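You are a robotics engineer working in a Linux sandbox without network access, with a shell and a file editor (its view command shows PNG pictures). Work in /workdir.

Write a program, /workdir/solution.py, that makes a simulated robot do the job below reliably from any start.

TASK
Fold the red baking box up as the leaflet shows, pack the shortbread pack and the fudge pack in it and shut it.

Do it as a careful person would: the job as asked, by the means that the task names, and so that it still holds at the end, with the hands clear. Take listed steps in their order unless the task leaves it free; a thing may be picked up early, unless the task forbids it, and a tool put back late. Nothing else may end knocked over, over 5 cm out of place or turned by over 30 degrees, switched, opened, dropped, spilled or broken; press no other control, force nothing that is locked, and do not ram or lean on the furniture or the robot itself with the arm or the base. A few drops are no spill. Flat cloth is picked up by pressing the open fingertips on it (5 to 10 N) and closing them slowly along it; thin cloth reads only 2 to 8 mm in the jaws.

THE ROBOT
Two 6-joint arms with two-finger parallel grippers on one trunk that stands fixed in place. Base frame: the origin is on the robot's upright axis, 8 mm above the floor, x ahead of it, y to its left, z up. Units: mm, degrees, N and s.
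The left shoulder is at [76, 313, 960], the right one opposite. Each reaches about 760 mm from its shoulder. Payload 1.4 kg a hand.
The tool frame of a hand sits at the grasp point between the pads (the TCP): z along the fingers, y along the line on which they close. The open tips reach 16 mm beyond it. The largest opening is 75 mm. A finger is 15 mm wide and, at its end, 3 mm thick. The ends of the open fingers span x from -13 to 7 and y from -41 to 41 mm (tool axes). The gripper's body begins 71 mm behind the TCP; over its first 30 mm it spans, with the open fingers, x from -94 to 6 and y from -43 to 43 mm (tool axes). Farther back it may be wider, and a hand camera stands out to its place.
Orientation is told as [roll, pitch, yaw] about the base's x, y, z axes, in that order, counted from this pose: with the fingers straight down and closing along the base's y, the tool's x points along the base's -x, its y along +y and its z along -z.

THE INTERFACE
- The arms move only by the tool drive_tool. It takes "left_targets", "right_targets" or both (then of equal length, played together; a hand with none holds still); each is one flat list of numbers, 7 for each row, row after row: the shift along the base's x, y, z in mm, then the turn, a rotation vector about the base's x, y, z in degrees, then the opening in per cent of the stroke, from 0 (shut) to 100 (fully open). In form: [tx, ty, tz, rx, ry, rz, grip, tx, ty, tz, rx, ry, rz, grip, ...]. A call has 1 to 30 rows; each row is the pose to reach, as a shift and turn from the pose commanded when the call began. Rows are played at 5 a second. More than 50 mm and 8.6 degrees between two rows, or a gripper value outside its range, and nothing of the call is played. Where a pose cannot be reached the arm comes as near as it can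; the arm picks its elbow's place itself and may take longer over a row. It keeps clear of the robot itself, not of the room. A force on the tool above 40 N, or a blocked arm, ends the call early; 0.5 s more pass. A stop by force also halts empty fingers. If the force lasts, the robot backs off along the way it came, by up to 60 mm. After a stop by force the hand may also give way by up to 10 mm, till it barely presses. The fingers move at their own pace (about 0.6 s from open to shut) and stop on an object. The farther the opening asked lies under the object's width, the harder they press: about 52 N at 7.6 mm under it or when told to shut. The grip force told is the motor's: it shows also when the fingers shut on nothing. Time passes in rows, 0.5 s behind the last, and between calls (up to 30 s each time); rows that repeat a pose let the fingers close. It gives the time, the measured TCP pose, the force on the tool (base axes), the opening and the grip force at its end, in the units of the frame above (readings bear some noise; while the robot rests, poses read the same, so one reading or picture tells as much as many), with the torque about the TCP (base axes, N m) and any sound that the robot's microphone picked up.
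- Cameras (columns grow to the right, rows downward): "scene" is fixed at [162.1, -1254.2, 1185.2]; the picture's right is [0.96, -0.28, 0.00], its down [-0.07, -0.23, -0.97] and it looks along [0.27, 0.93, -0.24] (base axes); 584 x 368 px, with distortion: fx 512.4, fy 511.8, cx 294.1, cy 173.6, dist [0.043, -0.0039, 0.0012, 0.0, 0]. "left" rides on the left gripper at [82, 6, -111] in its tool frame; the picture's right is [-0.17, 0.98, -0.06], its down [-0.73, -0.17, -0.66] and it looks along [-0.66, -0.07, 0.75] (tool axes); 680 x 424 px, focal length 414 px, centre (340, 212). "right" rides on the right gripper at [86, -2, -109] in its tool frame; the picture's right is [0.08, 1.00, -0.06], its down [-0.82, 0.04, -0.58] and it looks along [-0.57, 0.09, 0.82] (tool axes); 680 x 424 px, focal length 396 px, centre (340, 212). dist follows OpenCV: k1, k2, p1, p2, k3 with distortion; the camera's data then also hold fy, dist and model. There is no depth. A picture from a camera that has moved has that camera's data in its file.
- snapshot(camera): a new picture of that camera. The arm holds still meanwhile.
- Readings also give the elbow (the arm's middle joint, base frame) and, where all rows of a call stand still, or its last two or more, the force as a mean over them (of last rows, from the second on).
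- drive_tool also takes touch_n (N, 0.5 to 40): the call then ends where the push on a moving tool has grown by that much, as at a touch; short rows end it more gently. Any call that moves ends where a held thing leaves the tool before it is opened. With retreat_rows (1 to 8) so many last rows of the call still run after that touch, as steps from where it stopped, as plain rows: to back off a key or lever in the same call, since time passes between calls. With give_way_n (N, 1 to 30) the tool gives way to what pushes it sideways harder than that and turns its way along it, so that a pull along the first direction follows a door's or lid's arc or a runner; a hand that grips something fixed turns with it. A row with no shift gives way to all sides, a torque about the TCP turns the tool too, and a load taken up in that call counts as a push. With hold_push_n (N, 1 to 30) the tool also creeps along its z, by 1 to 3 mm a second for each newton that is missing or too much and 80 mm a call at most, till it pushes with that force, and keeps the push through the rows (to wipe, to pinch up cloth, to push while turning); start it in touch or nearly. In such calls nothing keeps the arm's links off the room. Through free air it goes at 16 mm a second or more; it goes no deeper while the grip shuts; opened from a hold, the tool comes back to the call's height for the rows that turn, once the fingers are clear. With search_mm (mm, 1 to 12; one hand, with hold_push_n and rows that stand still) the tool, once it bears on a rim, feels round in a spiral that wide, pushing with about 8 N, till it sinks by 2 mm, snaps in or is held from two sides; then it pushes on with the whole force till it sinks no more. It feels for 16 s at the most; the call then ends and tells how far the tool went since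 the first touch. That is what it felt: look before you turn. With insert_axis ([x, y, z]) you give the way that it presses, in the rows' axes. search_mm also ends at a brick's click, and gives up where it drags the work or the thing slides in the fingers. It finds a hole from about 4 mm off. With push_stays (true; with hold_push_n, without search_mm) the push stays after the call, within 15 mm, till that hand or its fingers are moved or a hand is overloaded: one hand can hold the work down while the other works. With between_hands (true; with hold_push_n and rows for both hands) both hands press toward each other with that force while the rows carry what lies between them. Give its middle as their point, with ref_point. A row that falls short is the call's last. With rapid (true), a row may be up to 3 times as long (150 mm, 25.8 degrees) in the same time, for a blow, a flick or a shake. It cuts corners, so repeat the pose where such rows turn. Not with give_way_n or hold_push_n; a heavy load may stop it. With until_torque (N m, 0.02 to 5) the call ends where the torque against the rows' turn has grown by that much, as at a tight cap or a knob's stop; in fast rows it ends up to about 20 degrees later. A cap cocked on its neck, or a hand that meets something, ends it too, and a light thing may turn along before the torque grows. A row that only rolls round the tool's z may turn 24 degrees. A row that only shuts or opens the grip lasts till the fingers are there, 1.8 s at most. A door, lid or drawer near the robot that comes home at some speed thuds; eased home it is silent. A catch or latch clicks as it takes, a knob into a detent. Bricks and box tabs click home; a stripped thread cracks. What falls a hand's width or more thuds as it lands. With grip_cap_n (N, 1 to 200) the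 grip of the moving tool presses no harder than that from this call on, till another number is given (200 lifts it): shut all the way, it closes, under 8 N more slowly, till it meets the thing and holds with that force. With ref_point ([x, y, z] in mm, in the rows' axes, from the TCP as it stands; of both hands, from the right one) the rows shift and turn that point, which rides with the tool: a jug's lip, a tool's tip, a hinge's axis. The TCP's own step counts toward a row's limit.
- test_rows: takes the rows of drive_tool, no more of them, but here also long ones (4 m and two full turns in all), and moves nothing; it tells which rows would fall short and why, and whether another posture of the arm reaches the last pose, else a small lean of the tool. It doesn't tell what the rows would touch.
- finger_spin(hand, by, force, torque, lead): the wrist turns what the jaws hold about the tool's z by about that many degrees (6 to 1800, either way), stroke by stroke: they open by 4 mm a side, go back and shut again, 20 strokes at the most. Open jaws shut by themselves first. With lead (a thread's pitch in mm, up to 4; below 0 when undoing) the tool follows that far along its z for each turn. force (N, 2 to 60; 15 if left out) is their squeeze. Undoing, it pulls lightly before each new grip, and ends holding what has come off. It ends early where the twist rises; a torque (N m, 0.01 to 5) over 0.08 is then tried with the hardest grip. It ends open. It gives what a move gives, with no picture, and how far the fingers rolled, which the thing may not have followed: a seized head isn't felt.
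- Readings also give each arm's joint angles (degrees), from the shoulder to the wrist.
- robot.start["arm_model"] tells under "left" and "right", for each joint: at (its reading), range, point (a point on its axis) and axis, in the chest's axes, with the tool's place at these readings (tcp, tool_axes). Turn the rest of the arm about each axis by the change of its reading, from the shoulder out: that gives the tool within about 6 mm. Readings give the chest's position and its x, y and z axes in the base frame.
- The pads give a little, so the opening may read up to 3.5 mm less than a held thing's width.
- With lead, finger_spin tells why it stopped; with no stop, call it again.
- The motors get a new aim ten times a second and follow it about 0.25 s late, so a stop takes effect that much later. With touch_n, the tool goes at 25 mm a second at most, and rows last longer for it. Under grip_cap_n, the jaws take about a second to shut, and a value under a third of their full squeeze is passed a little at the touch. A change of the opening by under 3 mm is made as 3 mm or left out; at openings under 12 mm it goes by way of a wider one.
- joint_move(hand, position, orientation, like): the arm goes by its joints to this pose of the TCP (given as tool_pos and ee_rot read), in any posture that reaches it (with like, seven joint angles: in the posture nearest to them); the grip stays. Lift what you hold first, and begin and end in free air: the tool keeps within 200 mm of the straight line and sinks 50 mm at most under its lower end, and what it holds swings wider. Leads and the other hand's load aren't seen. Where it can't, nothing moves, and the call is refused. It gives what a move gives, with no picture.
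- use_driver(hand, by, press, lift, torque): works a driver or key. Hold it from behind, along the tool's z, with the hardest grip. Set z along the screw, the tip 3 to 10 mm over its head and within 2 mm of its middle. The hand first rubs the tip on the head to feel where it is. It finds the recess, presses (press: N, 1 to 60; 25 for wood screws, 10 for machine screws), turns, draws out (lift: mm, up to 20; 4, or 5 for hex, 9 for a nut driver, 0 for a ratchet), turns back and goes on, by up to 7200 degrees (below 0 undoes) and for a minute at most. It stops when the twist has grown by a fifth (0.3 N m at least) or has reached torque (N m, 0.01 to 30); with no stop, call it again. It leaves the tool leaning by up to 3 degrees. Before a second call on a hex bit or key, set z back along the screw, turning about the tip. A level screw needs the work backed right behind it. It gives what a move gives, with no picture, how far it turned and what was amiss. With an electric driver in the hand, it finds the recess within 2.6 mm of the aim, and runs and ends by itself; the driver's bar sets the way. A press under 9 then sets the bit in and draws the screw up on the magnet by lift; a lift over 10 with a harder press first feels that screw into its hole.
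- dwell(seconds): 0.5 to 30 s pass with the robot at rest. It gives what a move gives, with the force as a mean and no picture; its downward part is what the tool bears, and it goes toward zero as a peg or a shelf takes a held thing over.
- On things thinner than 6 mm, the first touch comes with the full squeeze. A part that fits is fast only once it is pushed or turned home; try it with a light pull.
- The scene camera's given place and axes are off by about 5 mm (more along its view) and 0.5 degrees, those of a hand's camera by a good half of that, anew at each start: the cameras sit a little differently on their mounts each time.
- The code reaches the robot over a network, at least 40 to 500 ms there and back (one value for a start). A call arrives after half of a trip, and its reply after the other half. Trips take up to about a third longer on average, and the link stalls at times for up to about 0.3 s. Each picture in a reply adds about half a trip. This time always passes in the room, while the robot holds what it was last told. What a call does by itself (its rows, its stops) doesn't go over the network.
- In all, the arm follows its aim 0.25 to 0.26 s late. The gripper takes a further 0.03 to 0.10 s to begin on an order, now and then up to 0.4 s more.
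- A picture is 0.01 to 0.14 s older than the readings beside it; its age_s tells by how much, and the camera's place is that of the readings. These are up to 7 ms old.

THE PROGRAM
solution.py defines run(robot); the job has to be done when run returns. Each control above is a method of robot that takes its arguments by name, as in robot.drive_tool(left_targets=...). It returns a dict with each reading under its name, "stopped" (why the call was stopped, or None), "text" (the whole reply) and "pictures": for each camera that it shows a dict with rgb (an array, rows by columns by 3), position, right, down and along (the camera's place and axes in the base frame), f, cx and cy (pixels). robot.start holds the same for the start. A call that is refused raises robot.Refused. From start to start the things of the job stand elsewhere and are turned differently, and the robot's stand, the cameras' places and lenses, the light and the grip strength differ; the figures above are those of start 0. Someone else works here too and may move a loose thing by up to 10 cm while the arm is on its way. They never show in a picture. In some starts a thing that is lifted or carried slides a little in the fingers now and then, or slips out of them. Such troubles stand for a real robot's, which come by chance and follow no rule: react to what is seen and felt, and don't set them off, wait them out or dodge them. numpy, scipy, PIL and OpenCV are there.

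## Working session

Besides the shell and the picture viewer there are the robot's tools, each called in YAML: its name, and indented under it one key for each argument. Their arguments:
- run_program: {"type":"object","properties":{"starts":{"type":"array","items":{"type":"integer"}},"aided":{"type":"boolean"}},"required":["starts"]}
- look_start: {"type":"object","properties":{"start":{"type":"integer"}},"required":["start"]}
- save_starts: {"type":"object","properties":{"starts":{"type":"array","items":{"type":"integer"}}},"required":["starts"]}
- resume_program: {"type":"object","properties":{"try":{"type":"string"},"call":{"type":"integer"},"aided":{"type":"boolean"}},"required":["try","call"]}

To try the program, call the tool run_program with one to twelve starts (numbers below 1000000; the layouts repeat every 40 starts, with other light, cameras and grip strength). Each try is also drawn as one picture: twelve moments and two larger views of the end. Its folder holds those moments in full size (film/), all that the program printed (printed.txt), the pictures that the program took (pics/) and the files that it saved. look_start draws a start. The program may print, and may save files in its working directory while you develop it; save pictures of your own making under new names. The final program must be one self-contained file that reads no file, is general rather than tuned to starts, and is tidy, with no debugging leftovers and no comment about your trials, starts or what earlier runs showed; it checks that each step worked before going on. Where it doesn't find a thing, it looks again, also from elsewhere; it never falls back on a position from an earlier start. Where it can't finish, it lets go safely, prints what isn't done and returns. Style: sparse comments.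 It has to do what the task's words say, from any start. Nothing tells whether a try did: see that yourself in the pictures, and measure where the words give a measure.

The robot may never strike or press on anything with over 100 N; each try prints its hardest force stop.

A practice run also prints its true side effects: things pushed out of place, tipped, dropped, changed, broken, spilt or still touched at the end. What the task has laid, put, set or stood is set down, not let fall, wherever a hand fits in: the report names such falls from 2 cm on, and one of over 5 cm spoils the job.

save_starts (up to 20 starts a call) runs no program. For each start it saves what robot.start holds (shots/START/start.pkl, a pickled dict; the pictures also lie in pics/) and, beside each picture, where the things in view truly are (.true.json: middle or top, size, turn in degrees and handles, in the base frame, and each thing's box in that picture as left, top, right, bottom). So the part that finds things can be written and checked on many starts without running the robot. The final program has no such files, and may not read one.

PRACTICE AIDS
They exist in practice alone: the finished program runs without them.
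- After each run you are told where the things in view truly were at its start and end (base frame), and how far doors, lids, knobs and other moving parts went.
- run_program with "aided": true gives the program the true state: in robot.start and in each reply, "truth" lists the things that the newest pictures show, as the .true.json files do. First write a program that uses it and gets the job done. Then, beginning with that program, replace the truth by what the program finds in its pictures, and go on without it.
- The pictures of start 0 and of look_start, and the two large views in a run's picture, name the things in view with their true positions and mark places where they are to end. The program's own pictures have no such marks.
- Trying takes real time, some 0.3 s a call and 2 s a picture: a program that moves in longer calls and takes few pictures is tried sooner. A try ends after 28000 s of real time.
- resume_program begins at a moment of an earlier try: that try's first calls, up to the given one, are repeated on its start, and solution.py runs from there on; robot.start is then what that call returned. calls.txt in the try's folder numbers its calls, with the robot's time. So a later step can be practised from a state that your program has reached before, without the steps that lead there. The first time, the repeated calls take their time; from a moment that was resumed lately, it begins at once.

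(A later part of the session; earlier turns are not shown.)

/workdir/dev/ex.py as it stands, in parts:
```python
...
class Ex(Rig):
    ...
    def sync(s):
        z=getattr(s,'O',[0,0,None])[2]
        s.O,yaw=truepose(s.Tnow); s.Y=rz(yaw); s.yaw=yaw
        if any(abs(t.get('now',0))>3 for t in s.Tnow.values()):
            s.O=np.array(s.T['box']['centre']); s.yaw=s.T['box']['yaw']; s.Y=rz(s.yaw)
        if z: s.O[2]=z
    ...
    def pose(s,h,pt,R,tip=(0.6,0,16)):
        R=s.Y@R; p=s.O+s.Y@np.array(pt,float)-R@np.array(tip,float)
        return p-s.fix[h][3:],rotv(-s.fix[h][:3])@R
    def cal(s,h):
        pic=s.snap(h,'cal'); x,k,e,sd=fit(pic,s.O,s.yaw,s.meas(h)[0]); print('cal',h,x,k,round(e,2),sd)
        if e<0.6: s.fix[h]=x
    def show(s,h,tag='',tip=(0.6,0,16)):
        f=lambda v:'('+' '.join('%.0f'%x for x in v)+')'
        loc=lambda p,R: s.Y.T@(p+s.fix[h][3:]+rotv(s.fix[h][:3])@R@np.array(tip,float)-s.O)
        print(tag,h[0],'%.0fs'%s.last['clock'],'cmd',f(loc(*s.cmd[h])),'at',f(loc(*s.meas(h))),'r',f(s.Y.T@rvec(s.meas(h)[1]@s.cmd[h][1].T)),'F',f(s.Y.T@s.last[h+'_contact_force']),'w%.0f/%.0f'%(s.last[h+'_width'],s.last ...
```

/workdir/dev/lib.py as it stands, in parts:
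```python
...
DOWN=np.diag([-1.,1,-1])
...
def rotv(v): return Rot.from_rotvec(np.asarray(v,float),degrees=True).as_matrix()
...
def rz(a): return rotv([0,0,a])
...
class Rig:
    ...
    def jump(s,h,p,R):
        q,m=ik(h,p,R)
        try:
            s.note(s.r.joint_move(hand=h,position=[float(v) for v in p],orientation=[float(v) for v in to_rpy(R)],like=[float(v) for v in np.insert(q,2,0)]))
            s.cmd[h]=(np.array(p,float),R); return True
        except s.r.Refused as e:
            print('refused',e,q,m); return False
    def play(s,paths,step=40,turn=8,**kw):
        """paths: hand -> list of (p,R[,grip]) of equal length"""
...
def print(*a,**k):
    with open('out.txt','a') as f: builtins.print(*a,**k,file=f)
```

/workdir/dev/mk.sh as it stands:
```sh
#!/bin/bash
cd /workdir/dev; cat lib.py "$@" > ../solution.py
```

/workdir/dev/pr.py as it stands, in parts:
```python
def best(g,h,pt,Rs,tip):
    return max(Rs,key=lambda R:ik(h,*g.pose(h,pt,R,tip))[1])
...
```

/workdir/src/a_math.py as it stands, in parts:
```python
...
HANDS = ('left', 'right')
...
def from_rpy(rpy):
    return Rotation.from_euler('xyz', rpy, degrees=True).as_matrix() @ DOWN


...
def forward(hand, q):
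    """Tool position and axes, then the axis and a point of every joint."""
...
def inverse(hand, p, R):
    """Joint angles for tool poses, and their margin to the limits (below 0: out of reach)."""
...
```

View /workdir/start0/pics/000_scene.png

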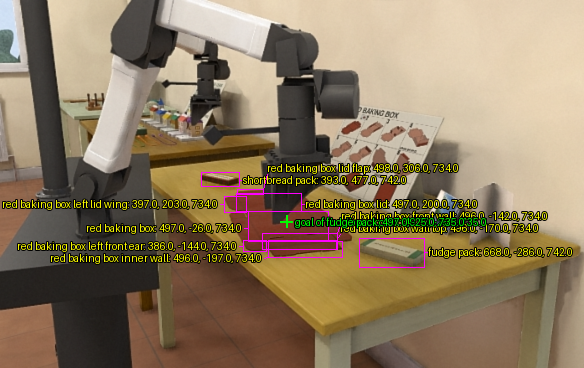

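```bash
cd /workdir; cat shots/11/pics/000_scene.true.json | python3 -c "
import json,sys
d=json.load(sys.stdin)
print([k for k in d])
for t in d['things']: print(t)
"; cat dev/e6.py dev/e7.py; cat runs/022_start9/out.txt | tail -30
```

```text
['time_s', 'things']
{'name': 'red baking box', 'centre': [349.0, -44.0, 743.0], 'size': [173.0, 183.0, 3.0], 'yaw': 1.0, 'tilt': 0, 'foot_top_z': [741.0, 744.0], 'box': [190, 204, 300, 242]}
{'name': 'shortbread pack', 'centre': [352.0, -476.0, 751.0], 'size': [135.0, 52.0, 20.0], 'yaw': 47.0, 'tilt': 0, 'foot_top_z': [741.0, 761.0], 'box': [334, 280, 390, 349]}
{'name': 'red baking box inside', 'top': [349.0, -42.0, 744.0], 'size': [146.0, 146.0], 'yaw': 1.0}
{'name': 'fudge pack', 'centre': [570.0, 185.0, 751.0], 'size': [135.0, 52.0, 20.0], 'yaw': 167.0, 'tilt': 0, 'foot_top_z': [741.0, 761.0], 'box': [264, 174, 317, 189]}
{'name': 'red baking box inner wall', 'centre': [352.0, -214.0, 743.0], 'handles': [[352.0, -230.0, 743.0]], 'moves': 'turns', 'axis': [-1.0, -0.02, 0.0], 'pivot': [352.0, -190.0, 743.0], 'now': 0.0, 'shut_open': [90.0, 0.0], 'box': [230, 236, 325, 262]}
{'name': 'red baking box wall top', 'centre': [351.0, -187.0, 743.0], 'moves': 'turns', 'axis': [-1.0, -0.02, 0.0], 'pivot': [351.0, -184.0, 743.0], 'now': -0.0, 'shut_open': [90.0, 0.0], 'box': [229, 235, 313, 251]}
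{'name': 'red baking box front wall', 'centre': [351.0, -160.0, 743.0], 'moves': 'turns', 'axis': [-1.0, -0.02, 0.0], 'pivot': [351.0, -136.0, 743.0], 'now': -0.0, 'shut_open': [90.0, 0.0], 'box': [218, 226, 314, 251]}
{'name': 'red baking box left front ear', 'centre': [241.0, -163.0, 743.0], 'handles': [[251.0, -186.0, 743.0]], 'moves': 'turns', 'axis': [-1.0, -0.02, 0.0], 'pivot': [239.0, -134.0, 743.0], 'now': -0.0, 'shut_open': [90.0, 0.0], 'box': [206, 241, 227, 257]}
{'name': 'red baking box lid flap', 'centre': [343.0, 288.0, 743.0], 'handles': [[343.0, 301.0, 743.0]], 'moves': 'turns', 'axis': [1.0, 0.02, 0.0], 'pivot': [344.0, 269.0, 743.0], 'now': 0.0, 'shut_open': [90.0, 0.0], 'box': [171, 180, 227, 190]}
{'name': 'red baking box right front ear', 'centre': [462.0, -160.0, 743.0], 'handles': [[458.0, -182.0, 743.0]], 'moves': 'turns', 'axis': [-1.0, -0.02, 0.0], 'pivot': [462.0, -130.0, 743.0], 'now': -0.0, 'shut_open': [90.0, 0.0], 'box': [302, 223, 331, 236]}
{'name': 'red baking box left side', 'centre': [238.0, -46.0, 743.0], 'moves': 'turns', 'axis': [-0.02, 1.0, 0.0], 'pivot': [263.0, -45.0, 743.0], 'now': 0.0, 'shut_open': [90.0, 0.0], 'box': [182, 214, 217, 242]}
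{'name': 'red baking box left lid wing', 'centre': [244.0, 184.0, 743.0], 'handles': [[231.0, 194.0, 743.0]], 'moves': 'turns', 'axis': [-0.02, 1.0, 0.0], 'pivot': [263.0, 181.0, 743.0], 'now': 0.0, 'shut_open': [90.0, 0.0], 'box': [162, 190, 185, 209]}
{'name': 'red baking box lid', 'centre': [345.0, 182.0, 743.0], 'moves': 'turns', 'axis': [1.0, 0.02, 0.0], 'pivot': [347.0, 96.0, 743.0], 'now': 0.0, 'shut_open': [90.0, 0.0], 'box': [168, 182, 253, 208]}
{'name': 'red baking box right side', 'centre': [460.0, -42.0, 743.0], 'moves': 'turns', 'axis': [0.02, -1.0, 0.0], 'pivot': [436.0, -43.0, 743.0], 'now': 0.0, 'shut_open': [90.0, 0.0], 'box': [265, 201, 321, 226]}
{'name': 'red baking box right lid wing', 'centre': [446.0, 187.0, 743.0], 'handles': [[459.0, 198.0, 743.0]], 'moves': 'turns', 'axis': [0.02, -1.0, 0.0], 'pivot': [427.0, 184.0, 743.0], 'now': 0.0, 'shut_open': [90.0, 0.0], 'box': [231, 182, 261, 199]}
{'name': 'leaflet', 'centre': [650.0, -171.0, 874.0], 'size': [420.0, 193.0, 265.0], 'yaw': -89.0, 'tilt': 0, 'foot_top_z': [741.0, 1007.0], 'box': [310, 85, 517, 263]}
def pinch(g,h,c,u,L,sg,press=35,cap=12,angles=(1,4,8,12,16)):
    c=np.array([*c,0.]); u=np.array([*u,0.]); ax=np.cross(u,[0,0,1])
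    R0=frame([0,0,-1],np.cross(sg*u,[0,0,-1]))
    R=lambda a: rotv(ax*a)@R0
    tb=lambda w:(.6,-sg*w/2,16)
    P=lambda b,z,a,w,gr=None: g.pose(h,c-u*b+[0,0,z],R(a),tb(w))+(w/.75 if gr is None else gr,)
    b=20; w=L+b
    g.go(h,g.cmd[h][0],g=w/.75,grip_cap_n=200)
    if not g.jump(h,*P(b-6,90,-4,w)[:2]): return
    g.cal(h)
    g.play({h:[P(b-6,25,-4,w)]},step=15); g.cal(h)
    g.play({h:[P(b-6,-1,-4,w),P(b+6,-1,-4,w)]},step=5); g.show(h,'land',tip=tb(w))
    g.play({h:[P(b+2,-press,-4,w)]},step=8); g.show(h,'down',tip=tb(w))
    g.play({h:[P(b,-press,-4,w,0)]},grip_cap_n=cap); g.show(h,'sq',tip=tb(w)); g.snap(h)
    for a in angles:
        g.play({h:[P(b,-press,a,w,0)]},turn=3); g.show(h,'roll%d'%a,tip=tb(w))
        if g.last[h+'_width']<L: break
        for t in (.5,1):
            g.note(g.r.dwell(seconds=t)); print('   ',g.last['clock'],g.last[h+'_width'],g.last[h+'_grasp_force'],g.last[h+'_wrist_torque'],g.angs())
    g.snap(h)
    g.play({h:[P(b,-press,a,w,100)]},grip_cap_n=200); g.show(h,'open',tip=tb(w))
    g.play({h:[P(b,100,0,w,100)]},step=20); g.show(h,'up',tip=tb(60))
def run(robot):
    g=Ex(robot); g.sync()
    home={h:g.cmd[h] for h in HANDS}
    pinch(g,'left',(-86.5,0),(-1,0),48.3,-1,press=45,cap=15,angles=(-2,0,2,4,7,10,13))
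    g.jump('left',*home['left']); g.snap('scene'); g.sync()
    pinch(g,'left',(0,312.5),(0,1),39.5,-1,press=28,cap=15,angles=(-1,2,6,10,15,20,25))
    g.snap('scene'); print(g.angs())
    g.save()
def best(g,h,pt,Rs,tip):
    return max(Rs,key=lambda R:ik(h,*g.pose(h,pt,R,tip))[1])
def hold(g,h,pt,z,along,press=30):
    z=unit(z); x=np.cross(along,z); R=best(g,h,(*pt,0),(frame(z,x),frame(z,-x)),(0,0,16))
    g.go(h,g.cmd[h][0],g=100)
    g.jump(h,*g.pose(h,(*pt,80),R)); g.cal(h)
    g.go(h,*g.pose(h,(*pt,15),R),step=15); g.go(h,*g.pose(h,(*pt,-press),R),step=8); g.show(h,'hold')
def ramp(g,h,c,u,L,tilt,push=14,tops=(30,60,90,120,150)):
    c=np.array([*c,0.]); u=np.array([*u,0.]); ax=np.cross(u,[0,0,1]); Z=np.array([0,0,1.])
    RR=lambda sg,t: rotv(-ax*t)@frame([0,0,-1],np.cross(sg*u,[0,0,-1]))
    sg=max((1,-1),key=lambda sg:ik(h,*g.pose(h,c+u*L,RR(sg,tilt)))[1]); ta=(.6,sg*37.5,16)
    P=lambda r,z,t=tilt: g.pose(h,c+u*r+Z*z,RR(sg,t),ta)
    g.go(h,g.cmd[h][0],g=100)
    if not g.jump(h,*P(L+8,70)): return
    g.cal(h); g.go(h,*P(L+8,20),step=15); g.cal(h)
    g.go(h,*P(L+6,-5),step=5); g.show(h,'land',tip=ta)
    g.go(h,*P(L-push,-2),step=5); g.show(h,'push',tip=ta); g.snap(h)
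    for z in (12,20):
        g.go(h,*P(L-push,z)); g.show(h,'lift',tip=ta)
    g.snap(h)
    arc=lambda a,r=L-14:P(r*np.cos(np.radians(a)),1+r*np.sin(np.radians(a)))
    for top in tops:
        g.play({h:[arc(a) for a in range(30,top+1,10)]},step=5); g.show(h,'arc%d'%top,tip=ta); g.snap(h)
        g.play({h:[arc(a) for a in range(top,29,-10)]+[P(L+6,5)]},step=8); g.show(h,'back',tip=ta)
        g.play({h:[P(L+4,1),P(L-10,3)]},step=5)
    g.go(h,*P(L+10,5)); g.note(g.r.dwell(seconds=10)); g.show(h,'dw',tip=ta)

def pinch(g,h,c,u,L,press=35,cap=12,angles=(1,4,8,12,16),b=24):
    c=np.array([*c,0.]); u=np.array([*u,0.]); ax=np.cross(u,[0,0,1])
    RR=lambda sg,a: rotv(ax*a)@frame([0,0,-1],np.cross(sg*u,[0,0,-1]))
    sg=max((1,-1),key=lambda sg:ik(h,*g.pose(h,c+u*L/2,RR(sg,10)))[1]); R=lambda a:RR(sg,a)
    tb=lambda w:(.6,-sg*w/2,16)
    P=lambda b,z,a,w,gr=None: g.pose(h,c-u*b+[0,0,z],R(a),tb(w))+(w/.75 if gr is None else gr,)
    w=L+b
    g.go(h,g.cmd[h][0],g=w/.75,grip_cap_n=200)
    if not g.jump(h,*P(b-6,90,-3,w)[:2]): return
    g.cal(h)
    g.play({h:[P(b-6,25,-3,w)]},step=15); g.cal(h)
    g.play({h:[P(b-6,-1,-3,w),P(b+10,-1,-3,w)]},step=5); g.show(h,'land',tip=tb(w))
    g.play({h:[P(b+4,-press,-3,w)]},step=8); g.show(h,'down',tip=tb(w))
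    g.play({h:[P(b+4,-press,-3,w,0)]},grip_cap_n=cap); g.show(h,'sq',tip=tb(w)); g.snap(h)
    for a in angles:
        g.play({h:[P(b+4,-press,a,w,0)]},turn=3); g.show(h,'roll%d'%a,tip=tb(w))
        if g.last[h+'_width']<L: break
    g.snap(h)
    g.play({h:[P(b,-press,a,w,100)]},grip_cap_n=200); g.show(h,'open',tip=tb(w))
    g.play({h:[P(b,100,0,w,100)]},step=20); g.show(h,'up',tip=tb(60))
def run(robot):
    g=Ex(robot); g.sync()
    home={h:g.cmd[h] for h in HANDS}
    pinch(g,'left',(0,312.5),(0,1),39.5,press=35,cap=20,angles=(2,6,10,13),b=30)
    g.jump('left',*home['left'])
    hold(g,'right',(0,180),(0,.6,-1),(1,0,0),40); g.snap('scene'); g.sync()
    ramp(g,'left',(0,312.5),(0,1),39.5,45)
    g.snap('scene'); print(g.angs())
    g.save()
cal left [-0.1  7.6  2.6 -0.3  6.1  0.8] 87 0.17 [0.1 0.3 0.1 0.5 0.1 0.7]
land l 7s cmd (-0 272 -1) at (-0 279 5) r (0 -0 -0) F (-3 4 6) w70/0 B(0 -3 2|-2 0) 
down l 8s cmd (0 279 -35) at (-0 280 0) r (-0 0 -0) F (-6 1 22) w70/0 B(0 -3 2|-2 0) 
sq l 14s cmd (0 279 -35) at (0 282 0) r (-0 1 0) F (-4 3 20) w62/16 B(0 -3 2|-2 0) 
roll2 l 16s cmd (0 279 -35) at (0 280 1) r (-2 1 0) F (0 4 21) w62/17 B(0 -3 2|-2 0) fl=5.6
roll6 l 17s cmd (0 279 -35) at (-0 279 1) r (-2 1 0) F (-3 4 19) w62/17 B(0 -3 2|-2 0) fl=12.6
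roll10 l 19s cmd (0 278 -35) at (-1 280 0) r (-1 1 -0) F (-5 3 17) w58/10 B(0 -3 2|-2 0) fl=19.7
roll13 l 20s cmd (0 279 -35) at (-1 280 -2) r (0 1 -1) F (-5 1 16) w40/0 B(0 -3 2|-2 0) fl=5.5
open l 22s cmd (-0 282 -35) at (-0 297 2) r (3 1 -1) F (-1 2 19) w74/0 B(-0 -2 2|-2 0) fl=5.5
up l 24s cmd (-0 287 100) at (-4 287 92) r (1 1 0) F (-3 -0 -2) w75/0 B(0 -3 2|-2 0) fl=5.5
cal right [ 0.4 -2.   0.3  0.3 12.5  0. ] 111 0.23 [0.1 0.2 0.1 0.7 0.7 0.2]
hold r 31s cmd (0 180 -40) at (2 189 3) r (3 0 -0) F (-4 -7 14) w75/0 B(1 2 2|-3 0) fl=5.5
cal left [-1.9  6.   1.5  4.1 -0.3  1.4] 106 0.22 [0.2 0.3 0.2 1.3 0.4 1. ]
cal left [-1.4  5.5  1.8 -0.  -0.9  5.5] 152 0.22 [0.1 0.1 0.1 1.3 0.5 0.9]
land l 37s cmd (-0 358 -5) at (-1 357 1) r (-0 0 -0) F (-4 -2 3) w75/0 B(0 0 2|-3 0) fl=5.5
push l 38s cmd (0 338 -2) at (2 350 2) r (1 0 1) F (5 6 1) w75/0 B(0 0 2|-3 0) fl=5.8
lift l 40s cmd (0 338 12) at (1 348 4) r (1 0 1) F (6 4 -3) w75/0 B(0 0 2|-3 0) fl=8.0
lift l 40s cmd (0 338 20) at (1 347 10) r (1 0 0) F (3 3 -3) w75/0 B(0 0 2|-3 0) fl=16.0
arc30 l 41s cmd (-0 335 14) at (1 346 7) r (2 -0 0) F (4 4 -3) w75/0 B(0 0 2|-3 0) fl=12.6
back l 43s cmd (-0 358 5) at (0 360 6) r (1 -0 0) F (-1 -1 0) w75/0 B(0 0 2|-3 0) fl=7.6
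arc60 l 46s cmd (0 325 23) at (2 344 10) r (3 -0 0) F (3 5 -3) w75/0 B(0 0 2|-3 0) fl=16.6
back l 49s cmd (-0 358 5) at (-2 360 5) r (2 -0 0) F (-4 -2 1) w75/0 B(0 0 2|-3 0) fl=7.8
arc90 l 52s cmd (-0 312 26) at (2 343 11) r (5 -0 1) F (3 9 -2) w75/0 B(0 0 2|-3 0) fl=18.9
back l 55s cmd (-0 358 5) at (-0 361 7) r (2 -0 0) F (-4 -1 2) w75/0 B(0 0 2|-3 0) fl=7.6
arc120 l 60s cmd (-0 300 23) at (4 335 7) r (6 -1 1) F (3 10 -2) w75/0 B(0 0 2|-3 0) fl=22.3
back l 63s cmd (-0 358 5) at (-0 361 6) r (2 -0 -0) F (-4 -2 1) w75/0 B(1 1 2|-3 0) fl=9.6
arc150 l 68s cmd (0 290 14) at (5 316 5) r (5 -1 1) F (1 5 -1) w75/0 B(1 1 2|-3 0) fl=42.6
back l 72s cmd (-0 358 5) at (0 361 6) r (2 -0 -0) F (-4 -3 0) w75/0 B(2 2 2|-3 0) fl=20.4
dw l 85s cmd (-0 362 5) at (0 362 8) r (1 -0 0) F (-3 -2 2) w75/0 B(2 2 2|-3 0) fl=20.4
B(2 2 2|-3 0) fl=20.4
```

```bash
cd /workdir/dev; cat vis.py; cat cal.py | head -40; cat cal3.py; cat ba.py; cat > kp.py <<'E'
import pickle,glob,numpy as np
exec(open('../src/a_math.py').read())
np.set_printoptions(precision=2,suppress=True,linewidth=160)
D=[];T=[];E=[]
for f in sorted(glob.glob('../runs/*/log.pkl')):
    for e in pickle.load(open(f,'rb')):
        if 'cmd' not in e: continue
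        r=e['read']
        for h in HANDS:
            if h+'_tool_pos' not in r: continue
            p=np.array(r[h+'_tool_pos']);R=from_rpy(r[h+'_ee_rot']);q=np.delete(r[h+'_joint angles'],2)
            pf,Rf,ax,pt=forward(h,q); E.append([np.linalg.norm(pf-p),abs(inverse(h,p,R)[0]-q).max()])
            qc,m=inverse(h,*e['cmd'][h])
            if m<1: continue
            F=np.array(r[h+'_contact_force']);M=np.array(r[h+'_wrist_torque'])
            D.append(qc-inverse(h,p,R)[0]);T.append(-(np.cross(ax,p-pt)@F/1000+ax@M))
D=np.array(D);T=np.array(T);print(len(D),np.percentile(E,[50,90,100],axis=0))
for j in range(6):
    ok=abs(D[:,j])>.05
    o=least_squares(lambda k:k[0]*D[ok,j]+k[1]-T[ok,j],[1,0],loss='cauchy',f_scale=.1)
    print(j+1,'Nm/deg',o.x,'Nm/rad',o.x[0]*57.3,'res',np.median(abs(o.fun)),'range',D[:,j].min(),D[:,j].max())
E
python3 kp.py
```

```text
import numpy as np,cv2,pickle,json,glob,sys
sys.path.insert(0,'/workdir/dev')
from lib import *
from builtins import print
def project(pic,P):
    d=np.asarray(P,float)-pic['position']
    z=d@pic['along']; x=d@pic['right']/z; y=d@pic['down']/z
    if pic.get('dist') is not None:
        k1,k2,p1,p2,k3=pic['dist']; r=x*x+y*y; k=1+r*(k1+r*(k2+r*k3))
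        x,y=x*k+2*p1*x*y+p2*(r+2*x*x),y*k+p1*(r+2*y*y)+2*p2*x*y
    return np.stack([pic['f']*x+pic['cx'],pic.get('fy',pic['f'])*y+pic['cy']],-1)
def rect(pic,o,yaw,z,xr,yr,sc):
    Y,X=np.meshgrid(np.arange(yr[0],yr[1],1/sc),np.arange(xr[0],xr[1],1/sc))
    P=np.stack([X,Y,0*X],-1)@rz(yaw).T+[o[0],o[1],z]
    uv=project(pic,P).astype(np.float32)
    return cv2.remap(np.ascontiguousarray(pic['rgb'][:,:,::-1]),uv[...,0],uv[...,1],cv2.INTER_CUBIC)
def shot(s):
    T={}
    for c in ('scene','left','right'):
        for t in json.load(open(f'/workdir/shots/{s}/pics/000_{c}.true.json'))['things']:
            T[t['name'].replace('red baking box ','').replace('red baking ','')]=t
    return pickle.load(open(f'/workdir/shots/{s}/start.pkl','rb')),T
def runlog(n): return pickle.load(open(sorted(glob.glob('/workdir/runs/%s*'%n))[0]+'/log.pkl','rb'))
from vis import *
def chain(h,q):
    s=SIDE[h]; R=rz(-s*q[0]); p=np.array([60,300*s,960.]); A=[np.array([0,0,1.])];P=[p]
    p=p+R@[20,0,0];A.append(R[:,1]);P.append(p);R=R@ry(q[1])
    p=p+R@[0,0,264];A.append(R[:,1]);P.append(p);R=R@ry(q[2]-90)
    p=p+R@[245,0,60];A.append(R[:,1]);P.append(p);R=R@ry(q[3]-90)
    p=p+R@[0,0,-74];A.append(R[:,0]);P.append(p);R=R@rx(s*(q[4]-90))
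    A.append(R[:,2]);P.append(p);R=R@rz(s*q[5])@DOWN
    return np.array(A),np.array(P),p+R@[44,0,166.3],R
def grav(A,P,p,R):
    ms=[(1,1.3,(P[1]+P[2])/2),(2,0.9,(P[2]+P[3])/2),(3,0.45,P[4]+A[4]*50),(4,0.35,P[4]+R[:,2]*10),(5,0.75,P[4]+R[:,2]*75)]
    return np.array([sum(np.cross(c-P[j],[0,0,-9.81*m])@A[j] for k,m,c in ms if k>=j)/1000 for j in range(6)])
if __name__=='__main__':
  D=pickle.load(open('cal.pkl','rb'))
  for mode in ('off','off+mount','off+mount+sag','off+mount+sag+lash'):
    print(mode)
    for n in ('010_start21','010_start9'):
      for h in HANDS:
        J=[];y=[]
        for n_,h_,x,sd,k,err,rd in D:
            if n_!=n or h_!=h or err>.17 or k<50 or sd[3:].max()>1.3: continue
            A,P,p,R=chain(h,np.delete(rd[h+'_joint angles'],2)); t=grav(A,P,p,R)
            Jj=np.vstack([A.T,np.radians(np.cross(A,p-P)).T])
            c=R@[84,0,-110]
            Jm=np.hstack([np.vstack([R,np.radians(np.cross(R.T,-c)).T])*.3,np.vstack([0*R,R])*2])
            cols=[Jj*2]+[Jm]*('mount' in mode)+[Jj*t*[0,.2,.2,1,1,0]]*('sag' in mode)+[Jj*np.tanh(t/.1)*[0,0,0,.7,.7,0]]*('lash' in mode)
            J.append(np.hstack(cols));y.append(x)
        w=np.tile([5,5,5,1,1,1],len(J)); J=np.vstack(J);y=np.hstack(y)
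        th=np.linalg.solve((J*w[:,None]).T@(J*w[:,None])+np.eye(J.shape[1]),(J*w[:,None]).T@(y*w))
        r=(y-J@th).reshape(-1,6)
        print(' ',n[9:],h,len(r),'rms',np.sqrt((r**2).mean(0)),'off',th[:6]*2,th[6:9]*.3 if len(th)>18 else '',th[9:12]*2 if len(th)>18 else '',th[13:17]*[.2,.2,1,1] if len(th)>12 else '',th[21:23]*.7)
from vis import *
from cal import chain,grav
D=pickle.load(open('cal3.pkl','rb'))
def cols(h,rd):
    q=np.delete(rd[h+'_joint angles'],2); A,P,p,R=chain(h,q); t=grav(A,P,p,R)
    Jj=np.vstack([A.T,np.radians(np.cross(A,p-P)).T]); c=R@[84,0,-110]; I=np.eye(3)
    rot=lambda M,o: np.vstack([M,np.radians(np.cross(M.T,p-o)).T]); tr=lambda M:np.vstack([0*M,M])
    links=np.array([unit(P[2]-P[1]),unit(P[3]-P[2]),unit(P[4]-P[3])]).T
    return dict(off=Jj*3,mrot=rot(R,p+c)*.3,mtr=tr(R)*1.5,sag=Jj*t*[0,.2,.2,1,1,0],lash=Jj*np.tanh(t/.1)*[0,0,0,.5,.5,0],
      brot=rot(I,P[0])*.5,btr=tr(I)*[10,4,2],len=tr(links)*2,twist=np.hstack([rot(links[:,[i]],P[i+1]) for i in range(3)])*.5,
      gain=Jj*np.radians(q-[0,30,90,50,90,0])*1.,sin1=np.hstack([Jj*np.sin(np.radians(q)),Jj*np.cos(np.radians(q))])*1,sin2=np.hstack([Jj*np.sin(2*np.radians(q)),Jj*np.cos(2*np.radians(q))])*.5)
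G={}
for n,h,x,sd,k,e,rd in D:
    if e<.3 and k>50 and sd[3:].max()<1.5: G.setdefault((n,h),[]).append((cols(h,rd),x,sd))
def ev(mode,show=0):
    best=-1e9
    for s in(.3,.5,.8,1.2,1.8,2.5):
        ll=0
        for key,g in G.items():
            J=np.vstack([np.hstack([c[m] for m in mode]) for c,_,_ in g]); y=np.hstack([x for _,x,_ in g]); v=np.hstack([sd**2+np.array([.2,.2,.2,1,1,1])**2*s*s for _,_,sd in g])
            K=J@J.T+np.diag(v); a=np.linalg.solve(K,y); ll+=-.5*y@a-.5*np.linalg.slogdet(K)[1]
            if show==s: print(key,len(g),np.sqrt(((a*v).reshape(-1,6)**2).mean(0)),J.T@a)
        if ll>best: best,bs=ll,s
    return best,bs
mode=['off','mrot']; print(ev(mode))
for i in range(5):
    r=sorted(((ev(mode+[m]),m) for m in next(iter(G.values()))[0][0] if m not in mode),reverse=True); print([(m,int(a[0]),a[1]) for a,m in r]); mode.append(r[0][1])
ev(mode[:-1],r[0][0][1])
import pickle,glob,json,sys
for f in('a_math','b_box','c_camera'): exec(open(f'/workdir/src/{f}.py').read())
np.set_printoptions(precision=2,suppress=True,linewidth=170)
import vis
G={}; exec('from vis import *\n'+open('ex.py').read(),G)
D=pickle.load(open('cal2.pkl','rb')); V=[]
for n in('010_start21','010_start9'):
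  LL=vis.runlog(n); L=[l for l in LL if l['cam']!='scene']; st,T=vis.shot(int(n[9:]))
  for l in LL: T.update(l['truth'])
  O,yaw=G['truepose'](T); box=Box(O+[0,0,1.5],spin(2,yaw),dict.fromkeys(CREASES,0))
  sh={h:mount_error(st['pictures'][h],np.array(st[h+'_tool_pos']),from_rpy(st[h+'_ee_rot']),75)[0] for h in HANDS}
  for l,d in zip(L,[d for d in D if d[0]==n]):
    h=l['cam']; p=np.array(l['read'][h+'_tool_pos']); R=from_rpy(l['read'][h+'_ee_rot']); c=Camera(l['pic']); c.eye=c.eye+R@sh[h]
    V.append([View(c,p),box,d[2].copy(),d])
key=[(list(PANELS)[i].replace('left ','').replace('right ',''),round(n[0]*np.sign(p[0]+1e-9),2)+0.,round(n[1],2)+0.,round(p@n,1)) for i,p,n in zip(EDGE_PANEL,EDGE_POINT,EDGE_NORMAL)]
K=sorted(set(key)); ki=np.array([K.index(k) for k in key]); M=len(K)
S=EDGE_POINT*np.c_[np.sign(EDGE_POINT[:,0]+1e-9),np.ones((len(ki),2))]; tt=np.array([S[i,:2]@[-key[i][2],key[i][1]] for i in range(len(ki))])
for k in range(M): m=ki==k; tt[m]=(tt[m]-tt[m].mean())/max(np.ptp(tt[m])/2+3,1)
g=np.zeros(2*M+1)
for reach in(25,15,10,6,6,4,4,4,4):
  H=np.eye(2*M+1)*np.r_[[4]*M,[4]*M,1]*(1 if reach<10 else 100); b=H@g; keep=[]
  for v,box,x,d in V:
    cam=v.cam.corrected(x,v.pivot); idx,P,uv,n=v.rims(cam,box); out=box.edges(cam.eye)[1][idx]
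    P=P+out*(g[ki[idx]]+g[M+ki[idx]]*tt[idx])[:,None]; uv=cam.project(P)+n*g[-1]
    r,ok=v.search(uv,n,reach); gr=np.stack([((cam.project(P+e*.1)-cam.project(P))*n).sum(1)*10 for e in np.eye(3)],1)
    B=-np.hstack([np.radians(np.cross(P-v.pivot-x[3:],gr)),gr]); A=np.zeros((len(P),2*M+1)); i=np.arange(len(P)); A[i,ki[idx]]=(gr*out).sum(1); A[i,M+ki[idx]]=(gr*out).sum(1)*tt[idx]; A[:,-1]=1
    s=max(.5,reach/8); w=ok/(1+(r/s)**2)/s**2
    C=np.linalg.inv(B.T@(B*w[:,None])+np.diag([.3]*3+[.02]*3)); W=A.T@(B*w[:,None]); gb=-B.T@(w*r)
    H+=A.T@(A*w[:,None])-W@C@W.T; b+=-A.T@(w*r)-W@C@gb; keep.append((C,W,gb,np.median(abs(r[ok])),ok.sum()))
  dg=-np.linalg.solve(H,b); g+=dg
  for v,(C,W,gb,e,k) in zip(V,keep): v[2]-=C@(gb+W.T@dg)
print(np.array([k[3]*100 for k in keep]).astype(int),g[-1]); sd=np.sqrt(np.diag(np.linalg.inv(H)))
for k in range(M):
  if sd[k]<.4 and max(abs(g[k]),abs(g[M+k]))>.25: print(K[k][0],np.array(K[k][1:]),'%.2f slope %.2f'%(g[k],g[M+k]))
pickle.dump([(v[3][0],v[3][1],v[2],np.sqrt(np.diag(k[0])),k[4],k[3],v[3][6]) for v,k in zip(V,keep)],open('cal3.pkl','wb'))
422 [[0.35 0.08]
 [0.58 0.14]
 [0.92 1.72]]
1 Nm/deg [0.57 0.  ] Nm/rad 32.826508961366144 res 0.1982898820390564 range -4.2615199839847975 2.6759566605632807
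2 Nm/deg [0.81 0.61] Nm/rad 46.16632411443381 res 0.5704932084049563 range -3.2613025230877284 8.120287219710782
3 Nm/deg [1.25 0.14] Nm/rad 71.65087195739557 res 0.3352691543405186 range -10.418879521149677 4.337619229582117
4 Nm/deg [0.37 0.32] Nm/rad 21.05674960438029 res 0.42632479685783886 range -12.623716894812958 5.657872411996635
5 Nm/deg [0.24 0.03] Nm/rad 13.740090217273586 res 0.10807874887075922 range -5.855452310534602 5.805574314402477
6 Nm/deg [ 0.21 -0.01] Nm/rad 12.216516934167673 res 0.06947981072299649 range -4.9291602624823625 2.293685611746274
```

```bash
cd /workdir/dev; cat > e9.py <<'E'
def run(robot):
    g=Ex(robot); g.sync(); L=[]
    pts={'left':(0,200),'right':(0,-20)}
    Rs={h:best(g,h,(*pts[h],0),[rz(a)@DOWN for a in range(0,360,90)],(0,0,16)) for h in HANDS}
    Rs={h:DOWN for h in HANDS}
    for h in HANDS: g.jump(h,*g.pose(h,(*pts[h],80),Rs[h])); g.cal(h)
    def mv(d,r=(0,0,0),tag=''):
        g.play({h:[g.pose(h,np.array((*pts[h],0))+d,rotv(r)@Rs[h])] for h in HANDS},step=10,turn=3)
        L.append((tag,dict(g.cmd),{k:v for k,v in g.last.items() if k.startswith(('left','right'))}))
    rng=np.random.default_rng(0)
    for i in range(12): mv(np.array([0,0,50])+rng.normal(size=3)*12,rng.normal(size=3)*5,'free')
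    mv((0,0,20),tag='free');mv((0,0,0),tag='free')
    for z in(-15,-30,-45): mv((0,0,z),tag='c')
    for i in range(14): mv(np.array([0,0,-40])+rng.normal(size=3)*[12,12,4],rng.normal(size=3)*[2,2,3],'c')
    for h in HANDS: g.show(h)
    mv((0,0,60),tag='free')
    pickle.dump(L,open('kp.pkl','wb'))
E
./mk.sh ex.py pr.py e9.py; python3 dry.py 11; python3 dry.py 21
```

```text
jump left [346.1 155.9 837.2] [ 23.5  26.4 105.5  48.1  90.   24.5] 40 
jump right [349.9 -64.  837.2] [35.3 36.2 89.9 54.  90.  34.3] 34 
jump left [357.9 221.1 837.8] [ 11.6  24.1 108.8  47.1  90.   23.1] 41 
jump right [401.6   5.5 837.8] [39.2 58.6 49.6 71.8 90.  27.8] 16 
 BAD row right [39.6 81.1 13.8 92.5 88.6 18.2] -21.00293401864917
 BAD row right [40.1 80.8 13.8 91.6 90.2 20.5] -17.669429337297174
 BAD row right [43.3 80.1 13.8 91.9 99.4 28.9] -18.726753197908238
 BAD row right [42.6 80.6 13.8 90.2 97.5 28.7] -7.685073293130245
```

run_program:
  starts: [11,21]
  aided: true

```text
start 11: the program ran to its end; ended at 47 s after 36 calls; force stops 0; side effects: none; picture: runs/024_start11/film.png
truly, at the start (base frame, mm): red baking box middle [349.0, -44.0, 743.0], turned 1.0 degrees; shortbread pack middle [352.0, -476.0, 751.0], turned 47.0 degrees; red baking box inside top [349.0, -42.0, 744.0], turned 1.0 degrees; fudge pack middle [570.0, 185.0, 751.0], turned 167.0 degrees; red baking box inner wall middle [352.0, -214.0, 743.0], turned to 0.0 degrees (shut 90.0, open 0.0); red baking box wall top middle [351.0, -187.0, 743.0], turned to -0.0 degrees (shut 90.0, open 0.0); red baking box front wall middle [351.0, -160.0, 743.0], turned to -0.0 degrees (shut 90.0, open 0.0); red baking box left front ear middle [241.0, -163.0, 743.0], turned to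 -0.0 degrees (shut 90.0, open 0.0); red baking box lid flap middle [343.0, 288.0, 743.0], turned to 0.0 degrees (shut 90.0, open 0.0); red baking box right front ear middle [462.0, -160.0, 743.0], turned to -0.0 degrees (shut 90.0, open 0.0); red baking box left side middle [238.0, -46.0, 743.0], turned to 0.0 degrees (shut 90.0, open 0.0); red baking box left lid wing middle [244.0, 184.0, 743.0], turned to 0.0 degrees (shut 90.0, open 0.0); red baking box lid middle [345.0, 182.0, 743.0], turned to 0.0 degrees (shut 90.0, open 0.0); red baking box right side middle [460.0, -42.0, 743.0], turned to 0.0 degrees (shut 90.0, open 0.0); red baking box right lid wing middle [446.0, 187.0, 743.0], turned to 0.0 degrees (shut 90.0, open 0.0); leaflet middle [650.0, -171.0, 874.0], turned -89.0 degrees
truly, at the end (base frame, mm): red baking box middle [349.0, -44.0, 743.0], turned 1.0 degrees; shortbread pack middle [352.0, -476.0, 751.0], turned 47.0 degrees; red baking box inside top [349.0, -42.0, 745.0], turned 1.0 degrees; fudge pack middle [570.0, 185.0, 751.0], turned 167.0 degrees; red baking box lid middle [345.0, 182.0, 743.0], turned to 0.0 degrees (shut 90.0, open 0.0); red baking box back wall middle [347.0, 72.0, 743.0], turned to -0.0 degrees (shut 90.0, open 0.0); red baking box front wall middle [351.0, -160.0, 743.0], turned to 0.0 degrees (shut 90.0, open 0.0); red baking box left lid wing middle [244.0, 184.0, 743.0], turned to 0.1 degrees (shut 90.0, open 0.0); red baking box left side middle [238.0, -46.0, 743.0], turned to 0.0 degrees (shut 90.0, open 0.0); red baking box right lid wing middle [446.0, 187.0, 743.0], turned to 0.1 degrees (shut 90.0, open 0.0); red baking box right side middle [460.0, -42.0, 743.0], turned to 0.0 degrees (shut 90.0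, open 0.0); red baking box wall top middle [351.0, -187.0, 743.0], turned to -0.0 degrees (shut 90.0, open 0.0); red baking box lid flap middle [343.0, 288.0, 743.0], turned to 0.0 degrees (shut 90.0, open 0.0); red baking box left back ear middle [237.0, 69.0, 743.0], turned to 0.0 degrees (shut 90.0, open 0.0); red baking box left front ear middle [241.0, -163.0, 743.0], turned to 0.0 degrees (shut 90.0, open 0.0); red baking box right back ear middle [457.0, 73.0, 743.0], turned to 0.0 degrees (shut 90.0, open 0.0)
truly, parts that move: red baking box inner wall turns from 90 (shut) to 0 (open) degrees: 0 at the start, 0 to 0 on the way, 0 at the end; red baking box wall top turns from 90 (shut) to 0 (open) degrees: -0 at the start, -0 to -0 on the way, -0 at the end; red baking box front wall turns from 90 (shut) to 0 (open) degrees: -0 at the start, -0 to -0 on the way, 0 at the end; red baking box left front ear turns from 90 (shut) to 0 (open) degrees: -0 at the start, -0 to -0 on the way, 0 at the end; red baking box lid flap turns from 90 (shut) to 0 (open) degrees: 0 at the start, 0 to 0 on the way, 0 at the end; red baking box right front ear turns from 90 (shut) to 0 (open) degrees: -0 at the start, -0 to -0 on the way, 0 at the end; red baking box left side turns from 90 (shut) to 0 (open) degrees: 0 at the start, 0 to 0 on the way, 0 at the end; red baking box left lid wing turns from 90 (shut) to 0 (open) degrees: 0 at the start, 0 to 0.1 on the way, 0.1 at the end

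start 21: the program ran to its end; ended at 52 s after 36 calls; force stops 0; side effects: none; picture: runs/024_start21/film.png
truly, at the start (base frame, mm): red baking box middle [397.0, 25.0, 743.0], turned 11.0 degrees; shortbread pack middle [512.0, 355.0, 752.0], turned -16.0 degrees; red baking box inside top [397.0, 27.0, 745.0], turned 11.0 degrees; fudge pack middle [450.0, -400.0, 752.0], turned 174.0 degrees; red baking box lid flap middle [331.0, 351.0, 743.0], turned to 0.0 degrees (shut 90.0, open 0.0); red baking box left lid wing middle [253.0, 230.0, 743.0], turned to 0.0 degrees (shut 90.0, open 0.0); red baking box lid middle [352.0, 247.0, 743.0], turned to 0.0 degrees (shut 90.0, open 0.0); red baking box right lid wing middle [450.0, 270.0, 743.0], turned to 0.0 degrees (shut 90.0, open 0.0); red baking box back wall middle [374.0, 138.0, 743.0], turned to -0.0 degrees (shut 90.0, open 0.0); red baking box left back ear middle [266.0, 116.0, 743.0], turned to 0.0 degrees (shut 90.0, open 0.0); red baking box inner wall middle [431.0, -142.0, 743.0], turned to 0.0 degrees (shut 90.0, open 0.0)
truly, at the end (base frame, mm): red baking box middle [397.0, 25.0, 743.0], turned 11.0 degrees; shortbread pack middle [512.0, 355.0, 752.0], turned -16.0 degrees; red baking box inside top [397.0, 27.0, 745.0], turned 11.0 degrees; fudge pack middle [450.0, -400.0, 752.0], turned 174.0 degrees; red baking box lid middle [352.0, 247.0, 743.0], turned to 0.0 degrees (shut 90.0, open 0.0); red baking box back wall middle [374.0, 138.0, 743.0], turned to -0.0 degrees (shut 90.0, open 0.0); red baking box left lid wing middle [253.0, 230.0, 743.0], turned to 0.1 degrees (shut 90.0, open 0.0); red baking box front wall middle [420.0, -89.0, 743.0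], turned to 0.0 degrees (shut 90.0, open 0.0); red baking box left side middle [289.0, 3.0, 743.0], turned to 0.0 degrees (shut 90.0, open 0.0); red baking box right lid wing middle [450.0, 270.0, 743.0], turned to 0.1 degrees (shut 90.0, open 0.0); red baking box right side middle [506.0, 47.0, 743.0], turned to 0.0 degrees (shut 90.0, open 0.0); red baking box wall top middle [425.0, -115.0, 743.0], turned to 0.0 degrees (shut 90.0, open 0.0); red baking box lid flap middle [331.0, 351.0, 743.0], turned to 0.1 degrees (shut 90.0, open 0.0); red baking box left back ear middle [266.0, 116.0, 743.0], turned to 0.0 degrees (shut 90.0, open 0.0); red baking box left front ear middle [312.0, -112.0, 743.0], turned to 0.0 degrees (shut 90.0, open 0.0); red baking box right back ear middle [483.0, 160.0, 743.0], turned to 0.0 degrees (shut 90.0, open 0.0)
truly, parts that move: red baking box lid flap turns from 90 (shut) to 0 (open) degrees: 0 at the start, 0 to 0.1 on the way, 0.1 at the end; red baking box left lid wing turns from 90 (shut) to 0 (open) degrees: 0 at the start, 0 to 0.1 on the way, 0.1 at the end; red baking box lid turns from 90 (shut) to 0 (open) degrees: 0 at the start, 0 to 0 on the way, 0 at the end; red baking box right lid wing turns from 90 (shut) to 0 (open) degrees: 0 at the start, 0 to 0.1 on the way, 0.1 at the end; red baking box back wall turns from 90 (shut) to 0 (open) degrees: -0 at the start, -0 to -0 on the way, -0 at the end; red baking box left back ear turns from 90 (shut) to 0 (open) degrees: 0 at the start, 0 to 0 on the way, 0 at the end; red baking box inner wall turns from 90 (shut) to 0 (open) degrees: 0 at the start, 0 to 0 on the way, 0 at the end; red baking box right back ear turns from 90 (shut) to 0 (open) degrees: 0 at the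 start, 0 to 0 on the way, 0 at the end
```

```bash
cd /workdir/dev; cat > kp.py <<'E'
import pickle,glob,numpy as np
exec(open('../src/a_math.py').read())
np.set_printoptions(precision=2,suppress=True,linewidth=160)
img=np.full((4*200,6*220,3),255,np.uint8);row=0
for f in sorted(glob.glob('../runs/*/kp.pkl')):
  for h in HANDS:
    D=[];T=[];C=[]
    for tag,cmd,r in pickle.load(open(f,'rb')):
        p=np.array(r[h+'_tool_pos']);R=from_rpy(r[h+'_ee_rot']);q=np.delete(r[h+'_joint angles'],2)
        pf,Rf,ax,pt=forward(h,q)
        qc,m=inverse(h,*cmd[h])
        if m<1: continue
        F=np.array(r[h+'_contact_force']);M=np.array(r[h+'_wrist_torque'])
        D.append(qc-inverse(h,p,R)[0]);T.append(-(np.cross(ax,p-pt)@F/1000+ax@M));C.append(tag)
    D=np.array(D);T=np.array(T)
    out=[]
    for j in range(6):
        o=least_squares(lambda k:k[0]*D[:,j]+k[1]-T[:,j],[1,0],loss='soft_l1',f_scale=.03)
        out.append('%.1f%+.2f(%.2f)'%(o.x[0]*57.3,o.x[1],np.median(abs(o.fun))))
        for d,t,c in zip(D[:,j],T[:,j],C): cv2.circle(img,(int(j*220+110+d/abs(D[:,j]).max()*100),int(row*200+100-t/abs(T[:,j]).max()*90)),2,(0,0,255) if c=='c' else (255,0,0),-1)
        cv2.rectangle(img,(j*220,row*200),(j*220+220,row*200+200),(0,0,0))
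    fr=np.array(C)=='free'
    print(f[8:19],h,*out); print('   free',D[fr].min(0),D[fr].max(0)); row+=1
cv2.imwrite('a.png',img)
E
python3 kp.py
```

```text
024_start11 left 58.8-0.08(0.19) 76.3-0.15(0.91) 88.8-0.38(0.33) 12.7-0.06(0.58) 11.8-0.01(0.15) 8.9+0.00(0.04)
   free [-0.38 -0.79 -0.71 -0.65 -0.73 -0.6 ] [0.58 0.77 0.47 0.71 0.7  0.85]
024_start11 right 61.7+0.02(0.17) 67.6+0.24(0.96) 98.4-0.43(0.38) 10.9-0.46(0.59) 7.7-0.00(0.12) 8.8+0.06(0.07)
   free [-0.3  -1.11 -1.07 -0.74 -0.51 -0.71] [0.37 1.02 0.76 0.79 0.53 0.59]
024_start21 left 59.4-0.31(0.21) 81.7+0.24(0.65) 79.6+0.09(0.35) 11.5+0.18(0.51) 14.7-0.15(0.17) 8.9-0.04(0.05)
   free [-0.28 -1.2  -1.05 -0.72 -0.53 -0.48] [0.66 1.53 0.61 1.01 0.95 0.81]
024_start21 right 68.5+0.45(0.31) 50.5+1.36(1.15) 69.6-0.91(0.94) 11.1+0.65(1.12) 7.0+0.10(0.15) 8.5-0.01(0.11)
   free [-0.54 -2.3  -1.73 -4.14 -0.85 -0.55] [0.43 0.97 2.02 0.69 0.85 0.62]
```

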